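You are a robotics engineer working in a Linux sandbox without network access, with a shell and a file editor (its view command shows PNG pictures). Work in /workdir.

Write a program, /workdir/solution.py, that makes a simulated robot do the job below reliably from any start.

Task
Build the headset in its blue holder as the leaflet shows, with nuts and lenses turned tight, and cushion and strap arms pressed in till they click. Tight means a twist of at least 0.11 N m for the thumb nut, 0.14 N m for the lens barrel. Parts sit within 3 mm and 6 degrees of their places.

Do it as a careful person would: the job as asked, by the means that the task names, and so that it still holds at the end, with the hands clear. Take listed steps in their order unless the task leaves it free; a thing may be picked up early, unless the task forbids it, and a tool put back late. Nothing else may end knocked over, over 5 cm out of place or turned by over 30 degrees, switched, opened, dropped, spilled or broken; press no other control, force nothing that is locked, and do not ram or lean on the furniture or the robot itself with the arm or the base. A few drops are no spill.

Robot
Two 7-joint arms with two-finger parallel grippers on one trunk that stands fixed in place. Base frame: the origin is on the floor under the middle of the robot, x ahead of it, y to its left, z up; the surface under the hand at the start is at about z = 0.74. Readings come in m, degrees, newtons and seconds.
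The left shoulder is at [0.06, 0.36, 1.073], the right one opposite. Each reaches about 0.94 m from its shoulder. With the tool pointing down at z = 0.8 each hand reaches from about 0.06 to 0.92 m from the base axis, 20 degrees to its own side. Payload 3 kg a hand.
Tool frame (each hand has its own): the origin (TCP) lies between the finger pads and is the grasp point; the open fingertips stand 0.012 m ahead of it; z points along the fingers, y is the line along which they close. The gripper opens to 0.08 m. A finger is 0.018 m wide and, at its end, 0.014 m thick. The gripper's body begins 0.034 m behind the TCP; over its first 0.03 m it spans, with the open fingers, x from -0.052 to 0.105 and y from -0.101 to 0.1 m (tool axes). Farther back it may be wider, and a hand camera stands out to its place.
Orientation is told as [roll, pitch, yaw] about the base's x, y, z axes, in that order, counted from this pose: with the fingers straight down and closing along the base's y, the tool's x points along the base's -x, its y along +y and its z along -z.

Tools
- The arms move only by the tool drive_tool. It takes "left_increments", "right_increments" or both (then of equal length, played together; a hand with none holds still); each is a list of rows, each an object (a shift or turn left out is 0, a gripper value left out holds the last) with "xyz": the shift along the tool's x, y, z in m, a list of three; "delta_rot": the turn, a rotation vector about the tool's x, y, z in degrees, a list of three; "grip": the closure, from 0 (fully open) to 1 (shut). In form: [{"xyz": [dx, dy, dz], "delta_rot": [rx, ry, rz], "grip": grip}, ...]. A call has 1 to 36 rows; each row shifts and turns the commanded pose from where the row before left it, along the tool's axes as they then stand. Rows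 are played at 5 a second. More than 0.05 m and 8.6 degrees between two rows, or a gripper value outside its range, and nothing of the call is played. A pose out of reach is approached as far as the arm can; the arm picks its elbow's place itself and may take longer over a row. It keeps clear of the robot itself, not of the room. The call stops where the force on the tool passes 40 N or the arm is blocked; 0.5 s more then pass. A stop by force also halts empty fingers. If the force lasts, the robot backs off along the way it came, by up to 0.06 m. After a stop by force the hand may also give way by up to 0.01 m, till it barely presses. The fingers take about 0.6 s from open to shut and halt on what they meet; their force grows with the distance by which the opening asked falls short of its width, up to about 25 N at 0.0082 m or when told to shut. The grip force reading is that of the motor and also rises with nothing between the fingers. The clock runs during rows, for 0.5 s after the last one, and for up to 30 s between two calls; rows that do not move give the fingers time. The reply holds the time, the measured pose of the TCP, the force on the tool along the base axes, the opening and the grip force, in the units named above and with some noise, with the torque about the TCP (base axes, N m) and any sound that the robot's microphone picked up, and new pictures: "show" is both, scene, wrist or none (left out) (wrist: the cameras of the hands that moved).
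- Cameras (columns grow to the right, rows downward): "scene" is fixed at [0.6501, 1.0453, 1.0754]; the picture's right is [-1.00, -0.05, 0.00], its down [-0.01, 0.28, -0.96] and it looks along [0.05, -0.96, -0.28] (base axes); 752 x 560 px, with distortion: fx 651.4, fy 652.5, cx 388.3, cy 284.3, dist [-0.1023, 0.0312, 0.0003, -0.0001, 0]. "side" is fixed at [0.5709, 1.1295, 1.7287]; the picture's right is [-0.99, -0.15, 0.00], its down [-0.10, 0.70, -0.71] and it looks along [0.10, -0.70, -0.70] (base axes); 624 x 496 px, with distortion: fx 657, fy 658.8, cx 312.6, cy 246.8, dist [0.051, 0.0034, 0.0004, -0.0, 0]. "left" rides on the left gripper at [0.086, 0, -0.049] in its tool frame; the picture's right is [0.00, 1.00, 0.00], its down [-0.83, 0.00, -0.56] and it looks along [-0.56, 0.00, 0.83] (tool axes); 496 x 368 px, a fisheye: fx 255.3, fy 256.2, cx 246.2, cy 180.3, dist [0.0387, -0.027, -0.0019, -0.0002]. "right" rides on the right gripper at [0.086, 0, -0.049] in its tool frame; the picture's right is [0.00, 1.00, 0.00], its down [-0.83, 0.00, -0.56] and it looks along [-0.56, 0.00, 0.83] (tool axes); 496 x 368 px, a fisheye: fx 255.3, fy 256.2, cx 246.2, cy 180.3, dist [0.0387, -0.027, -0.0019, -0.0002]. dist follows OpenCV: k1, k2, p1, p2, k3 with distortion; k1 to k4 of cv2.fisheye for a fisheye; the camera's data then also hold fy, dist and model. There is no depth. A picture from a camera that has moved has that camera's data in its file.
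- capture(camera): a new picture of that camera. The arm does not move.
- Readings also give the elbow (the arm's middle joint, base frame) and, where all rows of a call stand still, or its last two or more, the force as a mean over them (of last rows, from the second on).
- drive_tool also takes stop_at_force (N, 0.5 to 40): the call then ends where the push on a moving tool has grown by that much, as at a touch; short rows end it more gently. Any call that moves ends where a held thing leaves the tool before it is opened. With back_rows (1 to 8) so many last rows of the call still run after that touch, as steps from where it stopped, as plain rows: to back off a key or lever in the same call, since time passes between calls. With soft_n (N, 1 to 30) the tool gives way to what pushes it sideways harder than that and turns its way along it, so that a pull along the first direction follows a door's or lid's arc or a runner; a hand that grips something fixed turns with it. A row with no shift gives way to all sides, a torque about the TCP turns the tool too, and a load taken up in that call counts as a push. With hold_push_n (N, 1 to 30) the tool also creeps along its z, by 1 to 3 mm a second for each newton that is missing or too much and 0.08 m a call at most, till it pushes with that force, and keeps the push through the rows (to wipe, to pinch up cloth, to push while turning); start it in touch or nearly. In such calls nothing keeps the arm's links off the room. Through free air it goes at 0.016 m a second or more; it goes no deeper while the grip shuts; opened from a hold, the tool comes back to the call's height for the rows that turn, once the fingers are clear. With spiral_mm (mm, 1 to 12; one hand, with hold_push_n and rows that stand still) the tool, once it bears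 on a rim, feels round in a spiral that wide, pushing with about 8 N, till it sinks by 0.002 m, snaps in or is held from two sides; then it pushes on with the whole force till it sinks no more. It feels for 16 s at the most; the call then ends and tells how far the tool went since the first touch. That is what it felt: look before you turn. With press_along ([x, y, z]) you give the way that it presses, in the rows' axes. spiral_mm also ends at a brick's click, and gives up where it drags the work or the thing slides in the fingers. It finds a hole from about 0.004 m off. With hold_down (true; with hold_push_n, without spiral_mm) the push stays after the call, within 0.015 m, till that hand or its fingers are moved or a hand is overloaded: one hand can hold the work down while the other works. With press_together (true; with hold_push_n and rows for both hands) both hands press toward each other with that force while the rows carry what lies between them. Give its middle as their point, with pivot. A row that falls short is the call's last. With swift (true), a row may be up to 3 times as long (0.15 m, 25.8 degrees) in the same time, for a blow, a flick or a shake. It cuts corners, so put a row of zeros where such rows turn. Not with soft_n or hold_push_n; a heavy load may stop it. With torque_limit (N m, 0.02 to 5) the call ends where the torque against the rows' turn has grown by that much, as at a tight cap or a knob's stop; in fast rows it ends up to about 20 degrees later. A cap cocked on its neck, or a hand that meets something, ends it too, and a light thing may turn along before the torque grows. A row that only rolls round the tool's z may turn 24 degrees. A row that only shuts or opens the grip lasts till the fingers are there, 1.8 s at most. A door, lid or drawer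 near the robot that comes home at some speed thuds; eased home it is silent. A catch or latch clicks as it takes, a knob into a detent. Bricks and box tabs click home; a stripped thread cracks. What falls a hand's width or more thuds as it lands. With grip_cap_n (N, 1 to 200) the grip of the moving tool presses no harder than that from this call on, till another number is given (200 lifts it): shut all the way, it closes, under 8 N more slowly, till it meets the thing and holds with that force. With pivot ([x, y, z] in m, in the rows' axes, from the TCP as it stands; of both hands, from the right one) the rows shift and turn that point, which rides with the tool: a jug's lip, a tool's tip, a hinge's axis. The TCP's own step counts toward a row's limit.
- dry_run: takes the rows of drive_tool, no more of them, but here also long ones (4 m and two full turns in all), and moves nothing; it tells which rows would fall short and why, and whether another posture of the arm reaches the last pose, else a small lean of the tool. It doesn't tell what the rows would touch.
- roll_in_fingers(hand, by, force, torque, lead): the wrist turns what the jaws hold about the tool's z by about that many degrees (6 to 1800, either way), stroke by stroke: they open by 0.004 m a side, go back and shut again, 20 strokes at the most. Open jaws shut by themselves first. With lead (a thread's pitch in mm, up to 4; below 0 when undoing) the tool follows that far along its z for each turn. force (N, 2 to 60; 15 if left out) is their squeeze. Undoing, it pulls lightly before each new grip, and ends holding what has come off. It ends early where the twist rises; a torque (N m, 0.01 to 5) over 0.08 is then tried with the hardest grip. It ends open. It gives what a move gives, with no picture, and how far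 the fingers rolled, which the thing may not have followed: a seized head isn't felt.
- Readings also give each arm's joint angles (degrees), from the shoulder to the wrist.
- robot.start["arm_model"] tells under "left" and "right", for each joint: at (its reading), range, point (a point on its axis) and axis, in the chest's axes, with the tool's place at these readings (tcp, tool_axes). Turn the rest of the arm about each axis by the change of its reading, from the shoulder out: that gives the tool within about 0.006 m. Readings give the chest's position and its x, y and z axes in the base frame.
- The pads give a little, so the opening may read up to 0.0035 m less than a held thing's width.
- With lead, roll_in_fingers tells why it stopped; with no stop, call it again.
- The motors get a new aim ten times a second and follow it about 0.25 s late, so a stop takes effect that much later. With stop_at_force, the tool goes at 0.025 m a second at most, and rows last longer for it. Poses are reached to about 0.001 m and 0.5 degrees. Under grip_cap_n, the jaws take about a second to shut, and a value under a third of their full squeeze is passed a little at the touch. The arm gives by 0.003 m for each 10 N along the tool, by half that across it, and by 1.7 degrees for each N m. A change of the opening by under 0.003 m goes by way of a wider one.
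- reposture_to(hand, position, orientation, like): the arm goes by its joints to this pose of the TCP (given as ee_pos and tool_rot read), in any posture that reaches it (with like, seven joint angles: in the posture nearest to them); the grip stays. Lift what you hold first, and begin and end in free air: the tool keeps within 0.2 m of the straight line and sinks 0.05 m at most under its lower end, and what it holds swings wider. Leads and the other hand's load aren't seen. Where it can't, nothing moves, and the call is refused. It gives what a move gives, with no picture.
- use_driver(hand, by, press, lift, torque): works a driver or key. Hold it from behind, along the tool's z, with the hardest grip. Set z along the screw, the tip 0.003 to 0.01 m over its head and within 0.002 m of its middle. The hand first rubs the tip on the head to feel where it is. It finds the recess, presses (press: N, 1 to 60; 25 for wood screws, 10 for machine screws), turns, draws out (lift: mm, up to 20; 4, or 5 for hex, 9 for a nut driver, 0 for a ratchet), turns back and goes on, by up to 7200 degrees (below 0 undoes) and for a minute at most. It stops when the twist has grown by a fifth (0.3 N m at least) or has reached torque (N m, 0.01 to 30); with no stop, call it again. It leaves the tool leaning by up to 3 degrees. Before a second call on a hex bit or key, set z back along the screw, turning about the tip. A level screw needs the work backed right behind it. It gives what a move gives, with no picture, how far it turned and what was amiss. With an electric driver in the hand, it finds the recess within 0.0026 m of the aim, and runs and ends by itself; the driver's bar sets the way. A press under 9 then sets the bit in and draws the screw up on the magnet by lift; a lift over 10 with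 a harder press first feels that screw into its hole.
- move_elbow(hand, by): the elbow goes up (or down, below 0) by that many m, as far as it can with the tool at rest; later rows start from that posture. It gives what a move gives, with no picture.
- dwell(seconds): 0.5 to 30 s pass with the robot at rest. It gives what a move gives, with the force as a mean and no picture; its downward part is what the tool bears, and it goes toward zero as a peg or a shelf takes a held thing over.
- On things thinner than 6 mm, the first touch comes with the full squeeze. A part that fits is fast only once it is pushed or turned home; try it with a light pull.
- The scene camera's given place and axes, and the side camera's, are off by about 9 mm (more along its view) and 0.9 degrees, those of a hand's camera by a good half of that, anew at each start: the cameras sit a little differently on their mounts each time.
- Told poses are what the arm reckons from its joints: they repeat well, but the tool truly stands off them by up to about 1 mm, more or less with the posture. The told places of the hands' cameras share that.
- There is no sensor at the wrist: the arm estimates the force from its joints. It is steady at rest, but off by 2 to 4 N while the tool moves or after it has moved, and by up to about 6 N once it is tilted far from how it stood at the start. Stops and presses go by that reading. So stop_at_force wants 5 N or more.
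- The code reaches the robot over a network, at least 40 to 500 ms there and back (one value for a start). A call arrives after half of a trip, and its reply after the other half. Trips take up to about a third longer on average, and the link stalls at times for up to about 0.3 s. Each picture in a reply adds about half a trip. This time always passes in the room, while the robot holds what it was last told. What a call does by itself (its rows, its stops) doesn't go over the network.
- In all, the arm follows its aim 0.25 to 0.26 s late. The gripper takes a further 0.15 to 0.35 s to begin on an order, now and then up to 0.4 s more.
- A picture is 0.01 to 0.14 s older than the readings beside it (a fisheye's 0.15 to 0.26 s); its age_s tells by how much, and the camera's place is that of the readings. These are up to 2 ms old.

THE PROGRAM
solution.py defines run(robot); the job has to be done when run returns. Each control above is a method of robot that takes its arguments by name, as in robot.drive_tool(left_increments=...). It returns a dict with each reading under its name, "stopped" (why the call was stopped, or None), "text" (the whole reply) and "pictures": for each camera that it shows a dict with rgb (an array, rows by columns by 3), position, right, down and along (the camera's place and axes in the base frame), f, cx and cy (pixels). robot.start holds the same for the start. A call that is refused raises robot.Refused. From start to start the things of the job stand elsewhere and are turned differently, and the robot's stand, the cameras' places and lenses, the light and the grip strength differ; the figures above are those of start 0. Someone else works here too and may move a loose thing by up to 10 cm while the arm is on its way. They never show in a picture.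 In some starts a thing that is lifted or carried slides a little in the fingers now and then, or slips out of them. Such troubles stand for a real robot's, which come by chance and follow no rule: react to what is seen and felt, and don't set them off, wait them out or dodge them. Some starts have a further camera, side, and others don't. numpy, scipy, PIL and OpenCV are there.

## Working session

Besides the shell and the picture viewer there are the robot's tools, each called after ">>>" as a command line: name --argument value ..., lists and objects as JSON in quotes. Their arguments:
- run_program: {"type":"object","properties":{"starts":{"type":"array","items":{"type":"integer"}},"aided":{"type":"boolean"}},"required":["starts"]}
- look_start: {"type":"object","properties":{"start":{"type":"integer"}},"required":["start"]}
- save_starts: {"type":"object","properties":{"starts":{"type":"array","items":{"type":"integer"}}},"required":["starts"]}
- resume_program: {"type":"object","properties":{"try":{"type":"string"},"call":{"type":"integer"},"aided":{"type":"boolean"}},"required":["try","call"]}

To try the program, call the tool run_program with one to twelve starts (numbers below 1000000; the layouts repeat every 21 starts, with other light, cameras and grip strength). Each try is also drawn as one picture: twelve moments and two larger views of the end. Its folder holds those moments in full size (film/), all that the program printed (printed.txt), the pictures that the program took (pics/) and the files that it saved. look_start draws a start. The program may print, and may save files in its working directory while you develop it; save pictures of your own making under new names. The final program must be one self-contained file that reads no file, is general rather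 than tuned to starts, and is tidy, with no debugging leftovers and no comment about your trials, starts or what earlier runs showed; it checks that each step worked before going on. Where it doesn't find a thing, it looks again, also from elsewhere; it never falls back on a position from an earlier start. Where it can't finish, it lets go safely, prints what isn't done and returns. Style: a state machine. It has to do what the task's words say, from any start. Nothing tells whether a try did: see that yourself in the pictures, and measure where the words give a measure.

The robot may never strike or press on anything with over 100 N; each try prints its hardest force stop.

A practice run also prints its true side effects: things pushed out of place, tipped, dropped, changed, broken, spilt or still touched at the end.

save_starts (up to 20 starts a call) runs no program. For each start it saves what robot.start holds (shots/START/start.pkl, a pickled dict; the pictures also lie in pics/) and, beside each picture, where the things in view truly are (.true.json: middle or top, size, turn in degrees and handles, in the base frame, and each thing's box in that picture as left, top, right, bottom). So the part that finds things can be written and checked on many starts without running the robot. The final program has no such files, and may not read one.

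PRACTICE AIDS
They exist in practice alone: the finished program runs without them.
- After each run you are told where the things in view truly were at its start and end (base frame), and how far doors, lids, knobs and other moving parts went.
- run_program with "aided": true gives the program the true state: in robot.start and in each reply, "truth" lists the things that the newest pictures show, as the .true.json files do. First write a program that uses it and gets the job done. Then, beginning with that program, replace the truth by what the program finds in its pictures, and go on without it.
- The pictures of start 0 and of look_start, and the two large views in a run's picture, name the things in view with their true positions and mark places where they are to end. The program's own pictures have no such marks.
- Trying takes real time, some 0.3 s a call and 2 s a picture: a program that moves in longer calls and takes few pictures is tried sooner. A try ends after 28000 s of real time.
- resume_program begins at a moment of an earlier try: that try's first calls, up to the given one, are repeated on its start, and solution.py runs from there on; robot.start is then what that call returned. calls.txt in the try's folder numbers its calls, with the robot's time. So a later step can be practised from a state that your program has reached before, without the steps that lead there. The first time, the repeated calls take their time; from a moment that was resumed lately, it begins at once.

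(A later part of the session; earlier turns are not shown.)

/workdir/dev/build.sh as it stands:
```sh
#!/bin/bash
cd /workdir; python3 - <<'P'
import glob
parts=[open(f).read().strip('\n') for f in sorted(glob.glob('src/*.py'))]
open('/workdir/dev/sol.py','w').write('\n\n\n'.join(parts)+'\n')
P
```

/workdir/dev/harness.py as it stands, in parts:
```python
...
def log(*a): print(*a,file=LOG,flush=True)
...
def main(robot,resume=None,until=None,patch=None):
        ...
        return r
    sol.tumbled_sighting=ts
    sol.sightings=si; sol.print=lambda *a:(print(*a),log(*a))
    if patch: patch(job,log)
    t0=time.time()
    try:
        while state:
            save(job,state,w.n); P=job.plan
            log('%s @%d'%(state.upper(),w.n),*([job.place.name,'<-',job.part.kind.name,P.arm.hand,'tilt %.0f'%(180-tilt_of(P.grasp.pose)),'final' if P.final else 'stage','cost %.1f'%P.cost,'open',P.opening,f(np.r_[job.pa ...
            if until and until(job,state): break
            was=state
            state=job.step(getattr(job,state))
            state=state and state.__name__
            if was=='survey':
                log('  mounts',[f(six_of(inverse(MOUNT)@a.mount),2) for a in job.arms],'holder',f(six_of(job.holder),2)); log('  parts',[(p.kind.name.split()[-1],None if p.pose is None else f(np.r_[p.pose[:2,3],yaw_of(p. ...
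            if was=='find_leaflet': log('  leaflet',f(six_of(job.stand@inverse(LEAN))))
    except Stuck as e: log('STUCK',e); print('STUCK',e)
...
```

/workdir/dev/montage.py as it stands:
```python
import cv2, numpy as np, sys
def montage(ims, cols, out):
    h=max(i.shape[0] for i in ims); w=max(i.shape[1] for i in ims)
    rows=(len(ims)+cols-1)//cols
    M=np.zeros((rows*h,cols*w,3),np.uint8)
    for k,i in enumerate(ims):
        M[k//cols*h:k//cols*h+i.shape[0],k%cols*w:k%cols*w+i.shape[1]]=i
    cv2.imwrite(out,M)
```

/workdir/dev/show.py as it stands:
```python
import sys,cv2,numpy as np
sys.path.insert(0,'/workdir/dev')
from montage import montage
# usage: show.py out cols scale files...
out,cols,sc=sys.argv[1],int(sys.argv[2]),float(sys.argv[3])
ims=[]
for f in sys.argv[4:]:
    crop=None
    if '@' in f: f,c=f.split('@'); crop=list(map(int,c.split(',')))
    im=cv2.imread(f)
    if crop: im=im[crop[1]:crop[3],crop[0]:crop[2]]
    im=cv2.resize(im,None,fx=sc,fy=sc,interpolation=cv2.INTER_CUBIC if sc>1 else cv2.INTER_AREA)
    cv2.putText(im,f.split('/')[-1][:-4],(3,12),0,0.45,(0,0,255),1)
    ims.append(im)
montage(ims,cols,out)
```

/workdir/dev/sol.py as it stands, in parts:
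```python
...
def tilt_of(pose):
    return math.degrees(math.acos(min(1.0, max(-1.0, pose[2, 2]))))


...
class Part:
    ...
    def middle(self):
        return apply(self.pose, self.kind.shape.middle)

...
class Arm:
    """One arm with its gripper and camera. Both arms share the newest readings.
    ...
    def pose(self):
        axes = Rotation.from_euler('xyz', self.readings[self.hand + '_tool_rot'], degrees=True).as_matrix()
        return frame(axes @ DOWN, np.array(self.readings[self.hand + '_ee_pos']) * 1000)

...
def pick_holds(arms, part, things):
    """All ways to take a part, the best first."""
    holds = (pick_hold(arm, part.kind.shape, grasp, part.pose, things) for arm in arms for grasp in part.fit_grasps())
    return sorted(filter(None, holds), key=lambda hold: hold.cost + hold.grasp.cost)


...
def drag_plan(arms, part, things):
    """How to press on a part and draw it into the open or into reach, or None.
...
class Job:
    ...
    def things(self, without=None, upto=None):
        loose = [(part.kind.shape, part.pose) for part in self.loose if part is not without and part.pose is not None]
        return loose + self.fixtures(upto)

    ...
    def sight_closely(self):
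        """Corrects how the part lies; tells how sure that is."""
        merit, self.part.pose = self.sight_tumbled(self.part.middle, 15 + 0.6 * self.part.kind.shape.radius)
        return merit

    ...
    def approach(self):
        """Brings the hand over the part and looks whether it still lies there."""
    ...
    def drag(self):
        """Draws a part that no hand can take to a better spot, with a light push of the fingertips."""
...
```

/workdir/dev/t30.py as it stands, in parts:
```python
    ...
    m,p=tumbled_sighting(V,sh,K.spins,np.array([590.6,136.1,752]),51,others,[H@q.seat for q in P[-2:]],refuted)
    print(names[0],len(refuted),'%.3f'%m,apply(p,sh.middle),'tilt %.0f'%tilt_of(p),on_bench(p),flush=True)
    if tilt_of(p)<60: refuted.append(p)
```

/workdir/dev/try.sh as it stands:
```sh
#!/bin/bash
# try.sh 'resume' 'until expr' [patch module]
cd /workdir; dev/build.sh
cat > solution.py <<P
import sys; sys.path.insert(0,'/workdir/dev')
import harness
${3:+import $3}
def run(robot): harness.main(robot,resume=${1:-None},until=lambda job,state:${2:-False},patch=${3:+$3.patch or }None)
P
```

View /workdir/v/a.png

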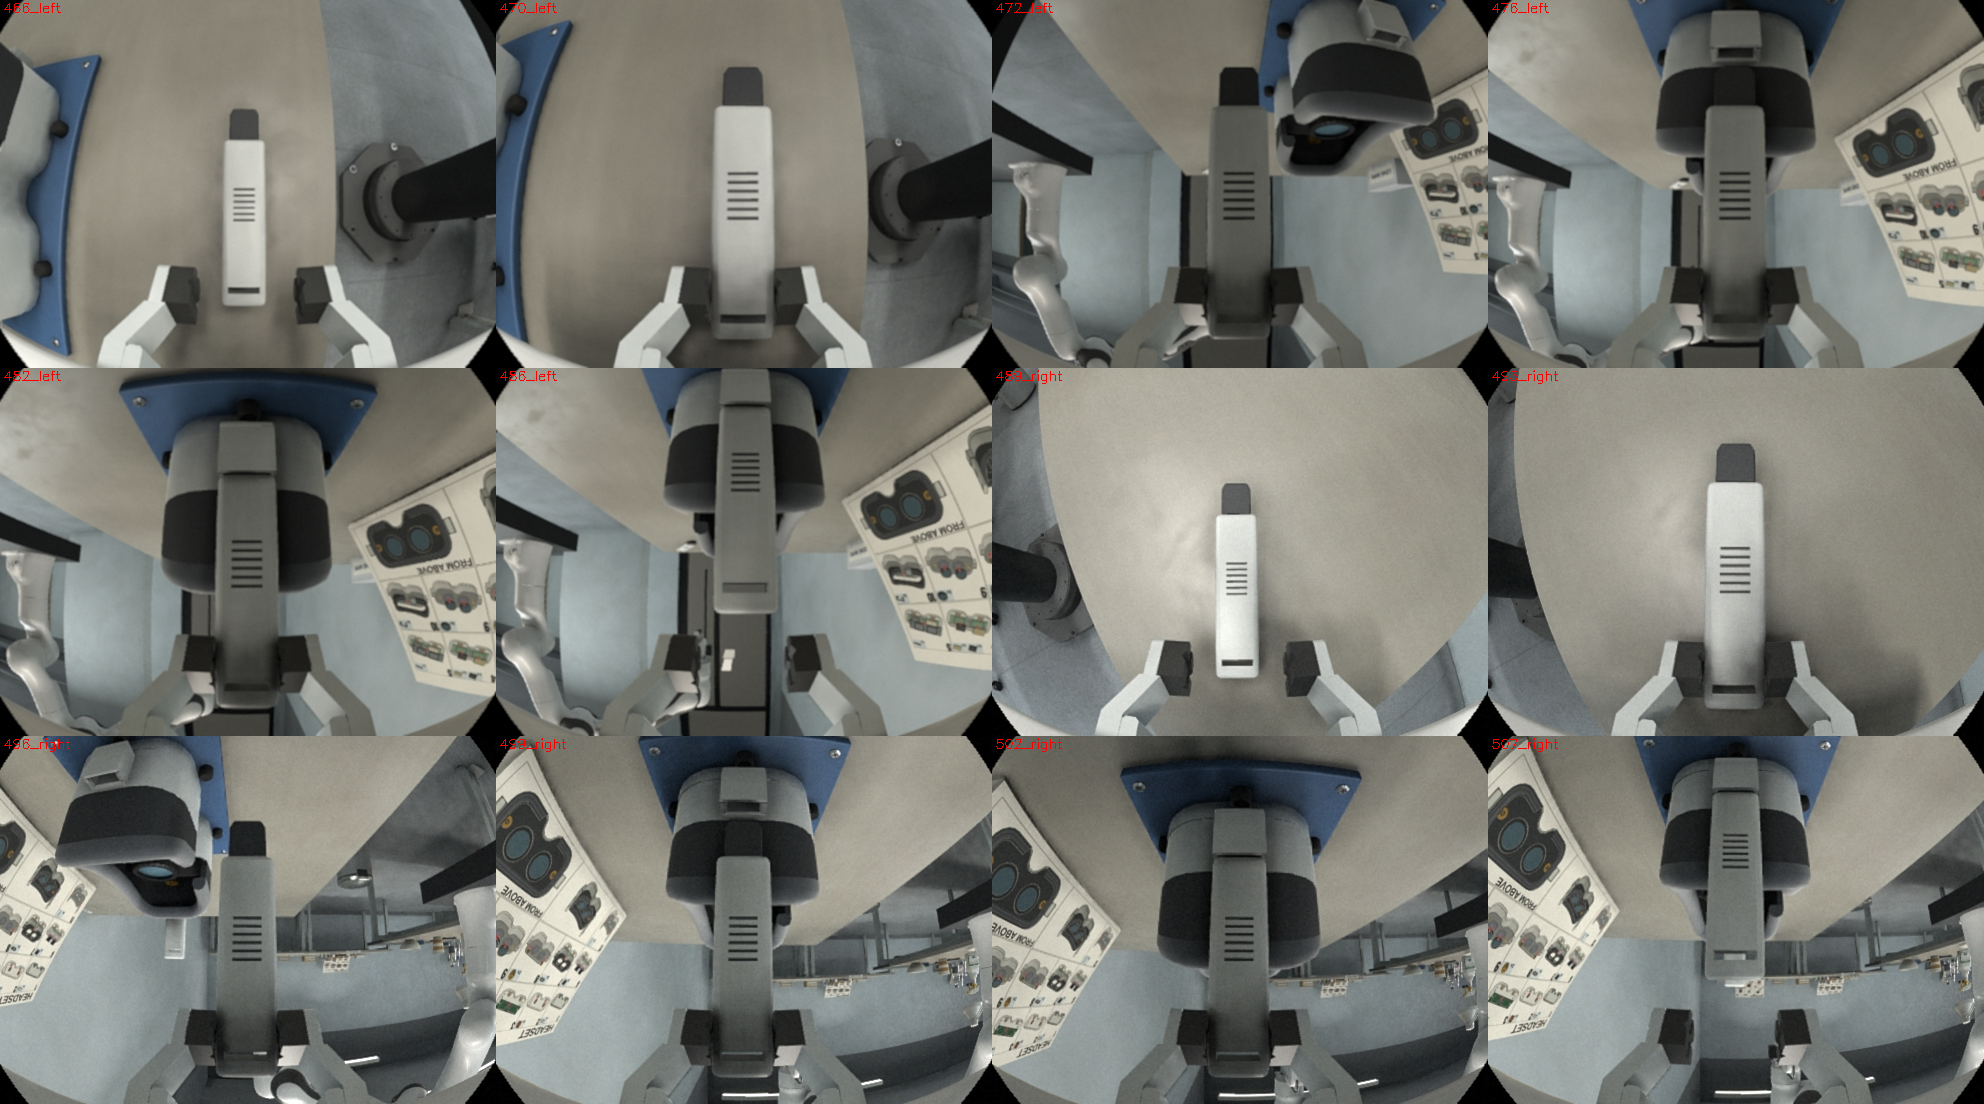

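```bash
sleep 200; cat /tmp/mc_0.txt /tmp/mc_1.txt
```

```text
    0 0 left camera module <- thumb nut [ 867.  -15. -114.] y0 100.0 far 878 drag 12.6
    0 0 left camera module <- thumb nut [882. -14. -88.] y0 100.0 far 892 BAD
    0 0 left camera module <- thumb nut [ 914.   71. -101.] y0 100.0 far 902 drag 13.5
    2 9 right eye screen <- eye screen [949. 301.   8.] y0 50.0 far 890 drag -1.1
    2 9 right eye screen <- eye screen [950. 402.   9.] y0 50.0 far 891 drag -1.3
    2 9 right eye screen <- eye screen [950. 277.  14.] y0 50.0 far 894 drag -0.9
    2 10 visor housing <- visor housing [ 999. -263. -146.] y0 50.0 far 944 drag 2.3
    2 13 right thumb nut <- thumb nut [ 642. -265. -114.] y0 50.0 far 590 drag 2.9
    4 0 left camera module <- eye screen [880. -25.  88.] y0 -50.0 far 885 drag 4.3
    4 0 left camera module <- eye screen [875. -23.  82.] y0 -50.0 far 882 drag 5.2
    4 0 left camera module <- eye screen [881. -58.  91.] y0 -50.0 far 874 drag 2.0
    8 6 screen carrier <- screen carrier [969. 332. 101.] y0 100.0 far 909 drag 0.7
    8 6 screen carrier <- screen carrier [963. 333. 103.] y0 100.0 far 903 drag -0.2
    10 21 right strap arm <- strap arm [659. -34.  83.] y0 -50.0 far 682 drag -5.6
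    12 2 right camera module <- camera module [ 873.  -30. -134.] y0 -50.0 far 877 drag 9.5
    12 2 right camera module <- camera module [ 876.  -45. -120.] y0 -50.0 far 874 drag 8.0
    12 2 right camera module <- camera module [ 900.    4. -110.] y0 -50.0 far 912 drag 12.7
    12 12 visor housing <- visor housing [ 992. -403.   11.] y0 -50.0 far 933 drag 1.7
    14 2 right camera module <- camera module [ 912.   85. -140.] y0 -50.0 far 895 drag 5.8
    14 2 right camera module <- camera module [ 944.  200. -129.] y0 -50.0 far 898 drag 3.4
    14 11 left thumb nut <- thumb nut [ 641. -333.   17.] y0 -50.0 far 582 drag 4.2
    14 11 left thumb nut <- thumb nut [ 668. -324.    2.] y0 -50.0 far 609 drag 8.2
    1 6 screen carrier <- screen carrier [988. 379. -63.] y0 0.0 far 928 drag 2.5
    1 6 screen carrier <- screen carrier [1009.  352.  -53.] y0 0.0 far 949 drag 9.5
    1 6 screen carrier <- screen carrier [992. 292. -56.] y0 0.0 far 934 drag 2.8
    1 6 screen carrier <- screen carrier [946. 378. -54.] y0 0.0 far 887 drag -2.1
    1 6 screen carrier <- screen carrier [1000.  316.  -56.] y0 0.0 far 941 drag 4.6
    3 0 left camera module <- screen carrier [933.  81.  87.] y0 -50.0 far 916 drag 8.7
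    3 0 left camera module <- screen carrier [923.  12.  91.] y0 -50.0 far 931 drag 10.6
    3 0 left camera module <- screen carrier [910.  16.  97.] y0 -50.0 far 918 drag 10.0
    3 0 left camera module <- screen carrier [941. 112.  88.] y0 -50.0 far 915 drag 8.9
    3 9 right eye screen <- eye screen [ 976.  244. -114.] y0 -50.0 far 924 drag 5.2
    5 9 right eye screen <- eye screen [983. 284. -49.] y0 0.0 far 926 drag 4.1
    5 9 right eye screen <- eye screen [976. 221. -70.] y0 0.0 far 926 BAD
    5 14 right thumb nut <- thumb nut [ 739. -133.  -45.] y0 0.0 far 715 drag 2.4
    7 0 left camera module <- lens barrel [928.  15. 175.] y0 50.0 far 934 BAD
    7 11 visor housing <- visor housing [1003. -304.   35.] y0 50.0 far 945 drag 1.5
    7 13 left thumb nut <- thumb nut [ 677. -253.  156.] y0 50.0 far 626 drag 5.6
    7 15 right thumb nut <- thumb nut [931. -80. 127.] y0 50.0 far 915 drag 12.2
    9 17 left strap arm <- strap arm [653.  42.  89.] y0 50.0 far 673 drag -6.5
    11 0 left camera module <- thumb nut [ 911.   -5. -101.] y0 0.0 far 922 BAD
    11 0 left camera module <- thumb nut [886.   2. -88.] y0 0.0 far 901 drag 13.2
    15 4 fan <- fan [ 873.   20. -173.] y0 50.0 far 881 drag 4.5
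    15 4 fan <- fan [889.  22. 161.] y0 50.0 far 896 drag 5.1
```

```bash
cd /workdir; tail -11 /tmp/mc_0.txt | tr '\n' ';'; cat > dev/p10.py <<'P'
"""practice only: pretends the reach is shorter, so that small far parts have to be dragged"""
from sol import *
import sol
def patch(job,log):
    real=Arm.spare_reach
    def ch():
        for rep,extra in enumerate((2,10,18,6)):
            small=[p for p in job.loose if p.pose is not None and p.kind.name in('thumb nut','camera module','lens barrel') and not p.tipped]
            part=max(small,key=lambda p:min(math.dist(a.shoulder,p.middle) for a in job.arms)); th=job.things(part)
            job.place=next(p for p in job.places if p.kind is part.kind); job.part=part
            for less in range(0,200,3):
                Arm.spare_reach=lambda s,p:real(s,p)-less
                if not pick_holds(job.arms,part,th): break
            for more in range(extra,-1,-2):
                Arm.spare_reach=lambda s,p:real(s,p)-less-more
                plan=drag_plan(job.arms,part,th)
                if plan: break
            Arm.spare_reach=real
            if not plan: log('NOPLAN',part.kind.name); break
            T=part.pose@plan.grasp.pose
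            log('STAGE',part.kind.name,part.middle.round(1),'less',less,more,'open',plan.opening,'tilt %.0f'%(180-tilt_of(T)),'cost %.1f'%plan.cost,'way',(plan.goal-part.pose)[:2,3].round())
            job.plan=plan; r=job.approach()
            if r!=job.drag: log('NODRAG',r.__name__); continue
            job.drag(); m=job.sight_closely(); log('RESULT',m,part.pose is not None and (part.middle.round(1),round(tilt_of(part.pose))))
        return None
    ch.__name__='choose'; job.choose=ch
P
dev/try.sh None False p10
```

```text
    12 2 right camera module <- camera module [ 873.  -30. -134.] y0 -50.0 far 877 drag 9.5;    12 2 right camera module <- camera module [ 876.  -45. -120.] y0 -50.0 far 874 drag 8.0;    12 2 right camera module <- camera module [ 900.    4. -110.] y0 -50.0 far 912 drag 12.7;    12 12 visor housing <- visor housing [ 992. -403.   11.] y0 -50.0 far 933 drag 1.7;    14 2 right camera module <- camera module [ 912.   85. -140.] y0 -50.0 far 895 drag 5.8;    14 2 right camera module <- camera module [ 944.  200. -129.] y0 -50.0 far 898 drag 3.4;    14 11 left thumb nut <- thumb nut [ 641. -333.   17.] y0 -50.0 far 582 drag 4.2;    14 11 left thumb nut <- thumb nut [ 668. -324.    2.] y0 -50.0 far 609 drag 8.2;    18 0 left camera module <- eye screen [ 885.   88. -144.] y0 100.0 far 869 drag 6.6;    18 0 left camera module <- eye screen [ 879.   99. -149.] y0 100.0 far 860 drag 3.3;    18 0 left camera module <- eye screen [ 872.   58. -141.] y0 100.0 far 867 drag 5.6;
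```

>>> run_program --starts '[1008,1015,1019,1020,1022,1013]' --aided true

```text
start 1008: the program ran to its end; ended at 318 s after 78 calls; force stops 0; side effects: none; picture: runs/075_start1008/film.png
truly, at the start (base frame, m): main board middle [0.671, 0.337, 0.746], turned -102.0 degrees; flat battery middle [0.632, 0.207, 0.745], turned -32.0 degrees; cooling fan middle [0.72, 0.484, 0.745], turned -41.0 degrees; screen carrier middle [0.821, 0.398, 0.749], turned -97.0 degrees; visor housing middle [0.836, -0.136, 0.757], turned -90.0 degrees; camera module middle [0.575, 0.369, 0.748], turned -146.0 degrees; eye screen middle [0.867, 0.177, 0.745], turned 85.0 degrees; camera module middle [0.529, 0.147, 0.748], turned 84.0 degrees; eye screen middle [0.804, 0.543, 0.745], turned 172.0 degrees; thumb nut middle [0.613, -0.007, 0.748], turned 79.0 degrees; lens barrel middle [0.573, -0.287, 0.751], turned 104.0 degrees; strap arm middle [0.569, 0.094, 0.745], turned 93.0 degrees; thumb nut middle [0.835, 0.025, 0.749], turned -104.0 degrees; lens barrel middle [0.748, -0.366, 0.751], turned -144.0 degrees; strap arm middle [0.67, 0.033, 0.745], turned -85.0 degrees; face cushion middle [0.7, -0.175, 0.767], turned -92.0 degrees
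truly, at the end (base frame, m): main board middle [0.671, 0.337, 0.746], turned -102.0 degrees; flat battery middle [0.632, 0.207, 0.745], turned -32.0 degrees; cooling fan middle [0.72, 0.484, 0.745], turned -41.0 degrees; screen carrier middle [0.821, 0.398, 0.749], turned -97.0 degrees; visor housing middle [0.836, -0.136, 0.757], turned -90.0 degrees; camera module middle [0.575, 0.369, 0.748], turned -146.0 degrees; eye screen middle [0.87, 0.186, 0.745], turned 80.0 degrees; camera module middle [0.526, 0.147, 0.748], turned 83.0 degrees; eye screen middle [0.804, 0.543, 0.745], turned 172.0 degrees; thumb nut middle [0.607, -0.02, 0.747], turned 126.0 degrees; lens barrel middle [0.573, -0.287, 0.751], turned 104.0 degrees; strap arm middle [0.545, 0.085, 0.745], turned 89.0 degrees; thumb nut middle [0.838, 0.038, 0.747], turned -12.0 degrees; lens barrel middle [0.68, -0.366, 0.751], turned -144.0 degrees; strap arm middle [0.67, 0.033, 0.745], turned -85.0 degrees; face cushion middle [0.7, -0.175, 0.767], turned -92.0 degrees
done [] calls 78 real 311

start 1015: the program ran to its end; ended at 230 s after 73 calls; force stops 0; side effects: none; picture: runs/075_start1015/film.png
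truly, at the start (base frame, m): main board middle [0.716, 0.271, 0.746], turned -86.0 degrees; flat battery middle [0.827, 0.194, 0.745], turned -45.0 degrees; cooling fan middle [0.609, 0.513, 0.745], turned 127.0 degrees; screen carrier middle [0.798, 0.367, 0.749], turned -87.0 degrees; visor housing middle [0.91, -0.32, 0.757], turned 26.0 degrees; camera module middle [0.671, 0.463, 0.748], turned -144.0 degrees; eye screen middle [0.632, 0.172, 0.745], turned 148.0 degrees; camera module middle [0.675, 0.423, 0.748], turned 161.0 degrees; eye screen middle [0.616, 0.434, 0.745], turned 21.0 degrees; thumb nut middle [0.705, -0.348, 0.748], turned 143.0 degrees; lens barrel middle [0.884, -0.035, 0.751], turned 168.0 degrees; strap arm middle [0.567, 0.165, 0.745], turned 89.0 degrees; thumb nut middle [0.872, -0.107, 0.748], turned 121.0 degrees; lens barrel middle [0.581, -0.439, 0.751], turned -134.0 degrees; strap arm middle [0.615, 0.054, 0.745], turned -87.0 degrees; face cushion middle [0.636, -0.193, 0.767], turned -65.0 degrees
truly, at the end (base frame, m): main board middle [0.716, 0.271, 0.746], turned -86.0 degrees; flat battery middle [0.827, 0.194, 0.745], turned -45.0 degrees; cooling fan middle [0.609, 0.513, 0.745], turned 127.0 degrees; screen carrier middle [0.798, 0.367, 0.749], turned -87.0 degrees; visor housing middle [0.91, -0.32, 0.757], turned 26.0 degrees; camera module middle [0.671, 0.463, 0.748], turned -144.0 degrees; eye screen middle [0.632, 0.172, 0.745], turned 148.0 degrees; camera module middle [0.675, 0.423, 0.748], turned 161.0 degrees; eye screen middle [0.616, 0.434, 0.745], turned 21.0 degrees; thumb nut middle [0.705, -0.348, 0.748], turned 143.0 degrees; lens barrel middle [0.853, -0.062, 0.751], turned 167.0 degrees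; strap arm middle [0.567, 0.165, 0.745], turned 89.0 degrees; thumb nut middle [0.872, -0.107, 0.748], turned 121.0 degrees; lens barrel middle [0.581, -0.439, 0.751], turned -134.0 degrees; strap arm middle [0.615, 0.054, 0.745], turned -87.0 degrees; face cushion middle [0.636, -0.193, 0.767], turned -65.0 degrees
done [] calls 73 real 236

start 1019: the program ran to its end; ended at 292 s after 90 calls; force stops 0; side effects: none; picture: runs/075_start1019/film.png
truly, at the start (base frame, m): main board middle [0.623, 0.303, 0.746], turned 178.0 degrees; flat battery middle [0.682, 0.196, 0.745], turned 105.0 degrees; cooling fan middle [0.594, 0.439, 0.745], turned 83.0 degrees; screen carrier middle [0.874, 0.375, 0.749], turned -176.0 degrees; visor housing middle [0.858, -0.377, 0.757], turned 2.0 degrees; camera module middle [0.78, 0.288, 0.748], turned 65.0 degrees; eye screen middle [0.748, 0.462, 0.745], turned 90.0 degrees; camera module middle [0.522, 0.099, 0.748], turned -64.0 degrees; eye screen middle [0.577, 0.174, 0.745], turned 86.0 degrees; thumb nut middle [0.872, -0.061, 0.748], turned -94.0 degrees; lens barrel middle [0.565, -0.256, 0.751], turned -163.0 degrees; strap arm middle [0.577, 0.026, 0.745], turned 105.0 degrees; thumb nut middle [0.653, -0.444, 0.748], turned 13.0 degrees; lens barrel middle [0.619, -0.525, 0.751], turned 82.0 degrees; strap arm middle [0.646, 0.091, 0.745], turned -88.0 degrees; face cushion middle [0.745, -0.231, 0.767], turned 164.0 degrees
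truly, at the end (base frame, m): main board middle [0.623, 0.303, 0.746], turned 178.0 degrees; flat battery middle [0.682, 0.196, 0.745], turned 105.0 degrees; cooling fan middle [0.594, 0.439, 0.745], turned 83.0 degrees; screen carrier middle [0.874, 0.375, 0.749], turned -176.0 degrees; visor housing middle [0.858, -0.377, 0.757], turned 2.0 degrees; camera module middle [0.738, 0.269, 0.748], turned 65.0 degrees; eye screen middle [0.748, 0.462, 0.745], turned 90.0 degrees; camera module middle [0.522, 0.099, 0.748], turned -64.0 degrees; eye screen middle [0.577, 0.174, 0.745], turned 86.0 degrees; thumb nut middle [0.866, -0.095, 0.747], turned -116.0 degrees; lens barrel middle [0.565, -0.256, 0.751], turned -163.0 degrees; strap arm middle [0.577, 0.026, 0.745], turned 105.0 degrees; thumb nut middle [0.653, -0.444, 0.748], turned 13.0 degrees; lens barrel middle [0.619, -0.525, 0.751], turned 82.0 degrees; strap arm middle [0.646, 0.091, 0.745], turned -88.0 degrees; face cushion middle [0.747, -0.232, 0.767], turned 164.0 degrees
done [] calls 90 real 290

start 1020: the program ran to its end; ended at 285 s after 85 calls; force stops 0; side effects: none; picture: runs/075_start1020/film.png
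truly, at the start (base frame, m): main board middle [0.721, 0.134, 0.746], turned -9.0 degrees; flat battery middle [0.586, 0.087, 0.745], turned 148.0 degrees; cooling fan middle [0.658, 0.272, 0.745], turned -168.0 degrees; screen carrier middle [0.89, 0.28, 0.749], turned 27.0 degrees; visor housing middle [0.932, -0.403, 0.757], turned 7.0 degrees; camera module middle [0.863, 0.042, 0.748], turned -126.0 degrees; eye screen middle [0.749, 0.351, 0.745], turned -73.0 degrees; camera module middle [0.574, 0.265, 0.748], turned 15.0 degrees; eye screen middle [0.565, 0.373, 0.745], turned -13.0 degrees; thumb nut middle [0.603, -0.17, 0.748], turned -143.0 degrees; lens barrel middle [0.604, -0.396, 0.751], turned 156.0 degrees; strap arm middle [0.556, -0.022, 0.745], turned 91.0 degrees; thumb nut middle [0.544, -0.323, 0.748], turned -1.0 degrees; lens barrel middle [0.629, -0.527, 0.751], turned 105.0 degrees; strap arm middle [0.662, -0.042, 0.745], turned -107.0 degrees; face cushion middle [0.741, -0.272, 0.767], turned -95.0 degrees
truly, at the end (base frame, m): main board middle [0.719, 0.135, 0.746], turned -8.0 degrees; flat battery middle [0.586, 0.087, 0.745], turned 148.0 degrees; cooling fan middle [0.658, 0.272, 0.745], turned -168.0 degrees; screen carrier middle [0.89, 0.28, 0.749], turned 27.0 degrees; visor housing middle [0.932, -0.403, 0.757], turned 7.0 degrees; camera module middle [0.687, 0.219, 0.748], turned -126.0 degrees; eye screen middle [0.749, 0.351, 0.745], turned -73.0 degrees; camera module middle [0.574, 0.265, 0.748], turned 15.0 degrees; eye screen middle [0.565, 0.373, 0.745], turned -13.0 degrees; thumb nut middle [0.603, -0.17, 0.748], turned -143.0 degrees; lens barrel middle [0.604, -0.396, 0.751], turned 156.0 degrees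; strap arm middle [0.556, -0.022, 0.745], turned 91.0 degrees; thumb nut middle [0.544, -0.323, 0.748], turned -1.0 degrees; lens barrel middle [0.629, -0.527, 0.751], turned 105.0 degrees; strap arm middle [0.662, -0.042, 0.745], turned -107.0 degrees; face cushion middle [0.741, -0.272, 0.767], turned -95.0 degrees
done [] calls 85 real 281

start 1022: the program ran to its end; ended at 256 s after 85 calls; force stops 0; side effects: none; picture: runs/075_start1022/film.png
truly, at the start (base frame, m): main board middle [0.787, 0.157, 0.746], turned -68.0 degrees; flat battery middle [0.622, 0.179, 0.745], turned -20.0 degrees; cooling fan middle [0.556, 0.304, 0.745], turned -65.0 degrees; screen carrier middle [0.782, 0.368, 0.749], turned 39.0 degrees; visor housing middle [0.871, -0.331, 0.757], turned -90.0 degrees; camera module middle [0.88, 0.133, 0.748], turned -131.0 degrees; eye screen middle [0.661, 0.259, 0.745], turned 87.0 degrees; camera module middle [0.555, -0.089, 0.748], turned -178.0 degrees; eye screen middle [0.62, 0.382, 0.745], turned 58.0 degrees; thumb nut middle [0.57, -0.304, 0.748], turned 2.0 degrees; lens barrel middle [0.601, -0.18, 0.751], turned 152.0 degrees; strap arm middle [0.585, -0.002, 0.745], turned 109.0 degrees; thumb nut middle [0.543, -0.513, 0.748], turned -31.0 degrees; lens barrel middle [0.712, -0.221, 0.751], turned -27.0 degrees; strap arm middle [0.663, -0.005, 0.745], turned -86.0 degrees; face cushion middle [0.656, -0.397, 0.767], turned -98.0 degrees
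truly, at the end (base frame, m): main board middle [0.787, 0.157, 0.746], turned -68.0 degrees; flat battery middle [0.622, 0.179, 0.745], turned -20.0 degrees; cooling fan middle [0.556, 0.304, 0.745], turned -65.0 degrees; screen carrier middle [0.782, 0.368, 0.749], turned 39.0 degrees; visor housing middle [0.871, -0.331, 0.757], turned -90.0 degrees; camera module middle [0.844, 0.243, 0.748], turned -130.0 degrees; eye screen middle [0.661, 0.259, 0.745], turned 87.0 degrees; camera module middle [0.555, -0.089, 0.748], turned -178.0 degrees; eye screen middle [0.62, 0.382, 0.745], turned 58.0 degrees; thumb nut middle [0.57, -0.304, 0.748], turned 2.0 degrees; lens barrel middle [0.601, -0.18, 0.751], turned 152.0 degrees; strap arm middle [0.585, -0.002, 0.745], turned 109.0 degrees; thumb nut middle [0.543, -0.513, 0.748], turned -31.0 degrees; lens barrel middle [0.712, -0.221, 0.751], turned -27.0 degrees; strap arm middle [0.663, -0.005, 0.745], turned -86.0 degrees; face cushion middle [0.656, -0.397, 0.767], turned -98.0 degrees
done [] calls 85 real 245

start 1013: the program ran to its end; ended at 123 s after 40 calls; force stops 0; side effects: none; picture: runs/075_start1013/film.png
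truly, at the start (base frame, m): main board middle [0.792, 0.453, 0.746], turned 154.0 degrees; flat battery middle [0.647, 0.131, 0.745], turned -57.0 degrees; cooling fan middle [0.7, 0.288, 0.745], turned 75.0 degrees; screen carrier middle [0.823, 0.218, 0.749], turned -84.0 degrees; visor housing middle [0.848, -0.279, 0.757], turned -86.0 degrees; camera module middle [0.581, -0.025, 0.748], turned 126.0 degrees; eye screen middle [0.583, 0.456, 0.745], turned 6.0 degrees; camera module middle [0.603, 0.253, 0.748], turned -8.0 degrees; eye screen middle [0.926, 0.264, 0.745], turned -59.0 degrees; thumb nut middle [0.836, -0.14, 0.748], turned -37.0 degrees; lens barrel middle [0.584, -0.13, 0.751], turned -61.0 degrees; strap arm middle [0.579, 0.095, 0.745], turned 99.0 degrees; thumb nut middle [0.678, -0.453, 0.748], turned -76.0 degrees; lens barrel middle [0.581, -0.288, 0.751], turned -120.0 degrees; strap arm middle [0.665, 0.005, 0.745], turned -109.0 degrees; face cushion middle [0.703, -0.252, 0.767], turned -78.0 degrees
truly, at the end (base frame, m): main board middle [0.792, 0.453, 0.746], turned 154.0 degrees; flat battery middle [0.647, 0.131, 0.745], turned -57.0 degrees; cooling fan middle [0.7, 0.288, 0.745], turned 75.0 degrees; screen carrier middle [0.823, 0.218, 0.749], turned -84.0 degrees; visor housing middle [0.848, -0.279, 0.757], turned -86.0 degrees; camera module middle [0.581, -0.025, 0.748], turned 126.0 degrees; eye screen middle [0.583, 0.456, 0.745], turned 6.0 degrees; camera module middle [0.603, 0.253, 0.748], turned -8.0 degrees; eye screen middle [0.926, 0.264, 0.745], turned -59.0 degrees; thumb nut middle [0.836, -0.14, 0.748], turned -37.0 degrees; lens barrel middle [0.584, -0.13, 0.751], turned -61.0 degrees; strap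 arm middle [0.579, 0.095, 0.745], turned 99.0 degrees; thumb nut middle [0.678, -0.453, 0.748], turned -76.0 degrees; lens barrel middle [0.581, -0.288, 0.751], turned -120.0 degrees; strap arm middle [0.665, 0.005, 0.745], turned -109.0 degrees; face cushion middle [0.703, -0.252, 0.767], turned -78.0 degrees
done [] calls 40 real 151
```

```bash
cd /workdir; cp dev/sol_070.py solution.py; for f in runs/075*/log.txt; do echo $f; grep -E "^(STAGE|RESULT|NOPLAN|NODRAG)|hold_push|saf=8" $f | cut -c1-150 | sed 's/Tz.*//'; done; grep -n "def nut_shape" -A14 src/30_models.py
```

```text
runs/075_start1008/log.txt
STAGE thumb nut [835.   24.2 748.6] less 33 2 open 80.0 tilt 45 cost 13.8 way [17. 42.]
  #40 124s L 19r saf=8.0 [833.1 70.9 771.5] [0.9 45.0 -179.6] w80.0 F [0.9 0.1 2.2] 
  #41 129s L 19r hold_push_n=8.0 [848.8 110.3 755.9] [0.1 44.5 -179.8] w80.0 F [-1.9 -3.3 6.0] 
RESULT 0.17836136219897203 (array([839.6,  43.2, 745.8]), 84)
STAGE lens barrel [ 747.9 -366.4  750.8] less 186 10 open 80.0 tilt 45 cost -0.7 way [-70.   0.]
  #53 181s R 19r saf=8.0 [712.7 -398.9 775.6] [-0.4 45.0 134.9] w80.0 F [-1.6 0.1 1.4] 
  #54 188s R 30r hold_push_n=8.0 [644.2 -399.1 775.4] [-0.8 45.1 134.3] w80.0 F [2.4 -2.8 7.1] 
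RESULT 0.5000380481287329 (array([ 679.3, -366.8,  750.8]), 0)
STAGE thumb nut [612.9  -6.7 748.6] less 198 18 open 80.0 tilt 35 cost 7.0 way [-49. -49.]
  #66 252s L 19r saf=8.0 [610.8 40.2 771.6] [0.2 35.0 179.9] w80.0 F [0.9 0.3 -2.6] 
  #67 259s L 29r hold_push_n=8.0 [565.6 -5.9 754.8] [0.0 35.5 -179.6] w79.6 F [6.1 2.8 7.5] 
RESULT 0.054282230507791296 (array([599.6, -24.2, 748.6]), 0)
STAGE thumb nut [599.6 -24.2 748.6] less 198 6 open 0.0 tilt 35 cost 3.4 way [-17. -42.]
NODRAG relocate
runs/075_start1013/log.txt
NOPLAN thumb nut
runs/075_start1015/log.txt
STAGE lens barrel [882.5 -34.4 750.8] less 9 2 open 80.0 tilt 45 cost 6.7 way [-18. -18.]
  #41 117s R 19r saf=8.0 [865.2 -80.0 774.7] [-0.7 45.0 164.7] w79.9 F [-2.9 1.5 2.3] 
  #42 120s R 11r hold_push_n=8.0 [846.8 -96.9 774.4] [-1.3 45.2 164.1] w79.9 F [0.7 5.5 9.4] 
RESULT 0.3344653505896882 (array([865. , -52.3, 750.8]), 0)
STAGE lens barrel [865.  -52.3 750.8] less 30 10 open 80.0 tilt 45 cost 14.0 way [18. 18.]
  #53 157s R 19r saf=8.0 [838.1 -102.5 774.9] [-0.6 45.2 164.6] w79.9 F [-1.3 2.1 0.5] 
  #54 160s R 11r hold_push_n=8.0 [854.7 -84.1 774.8] [-0.5 45.2 164.6] w79.7 F [-4.2 -0.1 7.1] 
RESULT 0.42902467199781474 (array([881.3, -33.3, 750.8]), 0)
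STAGE lens barrel [881.3 -33.3 750.8] less 9 18 open 80.0 tilt 45 cost 12.0 way [-32. -32.]
  #63 192s R 19r saf=8.0 [867.7 -79.1 774.9] [-0.6 45.3 164.3] w79.9 F [-1.7 2.8 0.6] 
  #64 196s R 20r hold_push_n=8.0 [836.4 -108.5 774.5] [-1.0 45.1 164.1] w79.9 F [-0.6 4.5 7.3] 
RESULT 0.3816633230421941 (array([852.2, -62.1, 750.8]), 0)
STAGE thumb nut [ 872.9 -105.4  748.6] less 12 6 open 0.0 tilt 45 cost 5.5 way [-65. -27.]
NODRAG relocate
runs/075_start1019/log.txt
STAGE thumb nut [872.  -62.  748.6] less 12 2 open 80.0 tilt 35 cost 9.5 way [  0. -25.]
  #45 132s R 19r saf=8.0 [859.6 -107.4 771.3] [-0.2 35.0 164.9] w80.1 F [0.1 -2.1 2.3] 
  #46 135s R 11r hold_push_n=8.0 [859.2 -129.7 770.6] [-1.3 35.2 164.6] w80.1 F [0.0 1.2 8.1] 
RESULT 0.4981429874681062 (array([871.5, -84.2, 748.6]), 0)
STAGE thumb nut [871.5 -84.2 748.6] less 30 10 open 80.0 tilt 45 cost 16.0 way [-23. -10.]
  #57 170s R 19r saf=8.0 [858.5 -128.8 771.1] [-0.2 45.0 164.9] w80.1 F [-0.4 -1.5 1.4] 
  #58 173s R 12r hold_push_n=8.0 [835.9 -136.1 771.1] [-1.6 45.3 163.8] w80.1 F [3.4 0.4 8.4] 
RESULT 0.48506485434589247 (array([853.5, -90.9, 748.6]), 0)
STAGE thumb nut [853.5 -90.9 748.6] less 39 14 open 80.0 tilt 45 cost 17.8 way [ 23. -10.]
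  #69 216s R 19r saf=8.0 [838.8 -136.1 771.4] [0.2 45.3 165.0] w80.1 F [-2.1 -2.5 1.9] 
  #70 219s R 11r hold_push_n=8.0 [860.9 -145.9 766.1] [0.3 45.0 164.9] w80.1 F [-1.3 -1.0 6.9] 
RESULT 0.2720225858170117 (array([865.3, -98. , 747.9]), 90)
STAGE camera module [779.4 287.9 747.8] less 156 6 open 80.0 tilt 45 cost 5.3 way [-42. -17.]
  #82 269s L 19r saf=8.0 [755.3 327.1 770.6] [0.5 44.9 -147.4] w80.1 F [2.2 -0.2 1.0] 
  #83 273s L 20r hold_push_n=8.0 [713.8 309.1 770.0] [1.1 45.2 -147.1] w80.1 F [3.1 2.3 6.5] 
RESULT 0.46995584863719286 (array([737.9, 268.7, 747.8]), 0)
runs/075_start1020/log.txt
STAGE camera module [862.4  43.5 747.8] less 27 2 open 80.0 tilt 45 cost 7.4 way [-27.  65.]
  #40 114s L 19r saf=8.0 [845.6 84.5 770.5] [0.4 44.9 -158.5] w80.1 F [0.2 1.0 1.2] 
  #41 121s L 30r hold_push_n=8.0 [816.1 149.0 769.5] [1.4 45.3 -158.1] w80.1 F [-0.6 -2.5 9.5] 
RESULT 0.5623201717240216 (array([833.9, 106.2, 747.8]), 0)
STAGE camera module [833.9 106.2 747.8] less 54 10 open 80.0 tilt 45 cost 4.6 way [-38.  92.]
  #52 162s L 19r saf=8.0 [821.6 150.5 770.3] [0.8 45.0 -165.1] w80.1 F [0.5 0.7 -0.3] 
  #53 170s L 36r hold_push_n=8.0 [788.3 228.3 769.9] [1.0 45.4 -165.0] w80.1 F [-0.3 -1.0 7.0] 
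  #54 172s L 6r hold_push_n=8.0 [783.0 239.9 769.9] [1.1 45.3 -165.0] w80.1 F [-0.7 -1.6 8.0] 
RESULT 0.4613480944306598 (array([795.6, 194.7, 747.8]), 0)
STAGE camera module [795.6 194.7 747.8] less 129 18 open 80.0 tilt 55 cost 7.5 way [-65.  27.]
  #65 212s L 19r saf=8.0 [770.1 234.0 769.8] [0.5 55.2 -149.4] w80.1 F [0.3 1.3 0.5] 
  #66 218s L 30r hold_push_n=8.0 [706.8 259.8 769.2] [1.1 55.4 -148.4] w80.1 F [1.3 0.9 7.7] 
RESULT 0.5074484035044838 (array([732.8, 220.3, 747.8]), 0)
STAGE camera module [732.8 220.3 747.8] less 189 6 open 80.0 tilt 45 cost 5.6 way [-45.   0.]
  #77 262s L 19r saf=8.0 [707.6 259.4 770.6] [0.3 45.0 -149.2] w80.1 F [-1.2 1.8 1.4] 
  #78 266s L 20r hold_push_n=8.0 [662.1 258.8 770.0] [1.1 45.2 -148.5] w80.1 F [1.1 1.5 6.9] 
RESULT 0.5025555165746312 (array([687. , 219.5, 747.8]), 0)
runs/075_start1022/log.txt
STAGE camera module [879.  133.6 747.8] less 39 2 open 80.0 tilt 45 cost 5.9 way [-38.  92.]
  #40 107s L 19r saf=8.0 [864.2 177.1 770.3] [0.6 45.0 -161.7] w80.2 F [2.1 -1.8 0.9] 
  #41 115s L 36r hold_push_n=8.0 [830.3 254.5 770.0] [1.2 45.0 -160.9] w80.2 F [2.6 -3.5 7.1] 
  #42 117s L 6r hold_push_n=8.0 [825.5 266.2 770.0] [1.1 45.0 -160.8] w80.2 F [3.4 -2.3 8.2] 
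RESULT 0.4909969842065421 (array([841.6, 222.3, 747.8]), 0)
STAGE camera module [841.6 222.3 747.8] less 90 10 open 80.0 tilt 45 cost 10.6 way [ 0. 25.]
  #53 154s L 19r saf=8.0 [815.7 260.1 770.8] [0.6 44.9 -147.7] w80.2 F [1.1 -1.3 -0.1] 
  #54 157s L 11r hold_push_n=8.0 [816.5 283.2 769.7] [1.6 45.0 -147.1] w80.2 F [2.7 -4.1 8.2] 
RESULT 0.4757352699654293 (array([843.2, 244.5, 747.8]), 0)
STAGE camera module [843.2 244.5 747.8] less 93 18 open 80.0 tilt 45 cost 19.9 way [  0. -25.]
  #65 194s L 19r saf=8.0 [813.2 283.2 770.8] [0.2 45.3 -148.8] w80.2 F [1.7 -0.3 1.0] 
  #66 197s L 12r hold_push_n=8.0 [813.1 259.0 770.2] [0.7 45.1 -148.0] w79.4 F [1.1 1.9 8.3] 
RESULT 0.481727199973819 (array([843.8, 220.1, 747.8]), 0)
STAGE camera module [843.8 220.1 747.8] less 90 6 open 80.0 tilt 45 cost 10.5 way [ 0. 25.]
  #77 235s L 19r saf=8.0 [819.3 259.9 770.9] [0.3 45.3 -149.9] w80.2 F [1.7 -1.6 0.7] 
  #78 238s L 11r hold_push_n=8.0 [818.8 283.1 769.8] [1.4 45.4 -149.4] w80.2 F [1.4 -3.8 8.0] 
RESULT 0.4883796038423817 (array([843.4, 242.8, 747.8]), 0)
136:def nut_shape():
137-    shape = Shape(1.5, 0)
138-    shape.prism(circle(0, 0, 7.9), 7, 17.2, sides=1.0, foot=0.3)
139-    shape.prism(circle(0, 0, 6.1), 0, 7, top=0, crease=0, sides=0.3, foot=0.3)
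140-    shape.mark(circle(0, 0, 2.8, 12), 17.2, -1, 2.0)
141-    shape.mark(circle(0, 0, 2.8, 12)[::-1], 0, -1, 2.0, UNDER)
142-    shape.swatch('brass', circle(0, 0, 5.3, 8), 17.2)
143-    shape.swatch('bench', circle(0, 0, 22, 8), 0)
144-    return shape.finish()
145-
146-
147-def lens_shape():
148-    shape = Shape(2.5, 0)
149-    bore = circle(0, 0, 18.9, 36)
150-    shape.prism(circle(0, 0, 24.5, 48), 7.3, 20.2, [bore], sign=-1, top=0, crease=1.0, sides=0.7, foot=0.7)
```

```bash
cd /workdir; tail -12 runs/075_start1015/log.txt | cut -c1-200; python3 dev/show.py v/a.png 3 1.5 $(ls runs/075_start1015/pics/*.png | tail -2) $(ls runs/075_start1008/pics/*.png | tail -1)
```

```text
  #68 206s R 10r  [807.2 -61.4 856.9] [-0.4 -9.5 -4.6] w79.9 F [-1.5 -0.1 -0.2] Tz -0.18 q[22 59 0 60 -6 52 31] 
      TRUE lens barrel [0.853, -0.062, 0.751] yaw 167.0 tilt 0 [0.74, 0.762]
  #70 213s R 31r  [818.5 -67.3 805.1] [0.3 19.6 -174.8] w79.9 F [-0.2 1.0 0.3] Tz -0.16 q[5 64 25 67 -44 38 -141] 
      TRUE lens barrel [0.853, -0.062, 0.751] yaw 167.0 tilt 0 [0.74, 0.762]
     TUMBLED [67, 69, 71] lens barrel merit 0.38 NEAR [852.2 -62.1 750.8] yaw -147 tilt 0 flat
RESULT 0.3816633230421941 (array([852.2, -62.1, 750.8]), 0)
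STAGE thumb nut [ 872.9 -105.4  748.6] less 12 6 open 0.0 tilt 45 cost 5.5 way [-65. -27.]
  #72 230s R 11r  [870.4 -105.7 817.2] [-0.1 45.0 -165.0] w0.0 F [-1.1 2.1 0.6] Tz -0.28 q[5 68 12 66 -59 4 -132] 
      TRUE thumb nut [0.872, -0.107, 0.748] yaw 121.0 tilt 0 [0.74, 0.757]
     fit p73 thumb nut sup 0.00 n0 [0.00 0.00 0.00 0.00 0.00 0.00]
     fit p73 thumb nut sup 0.00 n0 [0.00 0.00 0.00 0.00 0.00 0.00]
NODRAG relocate
```

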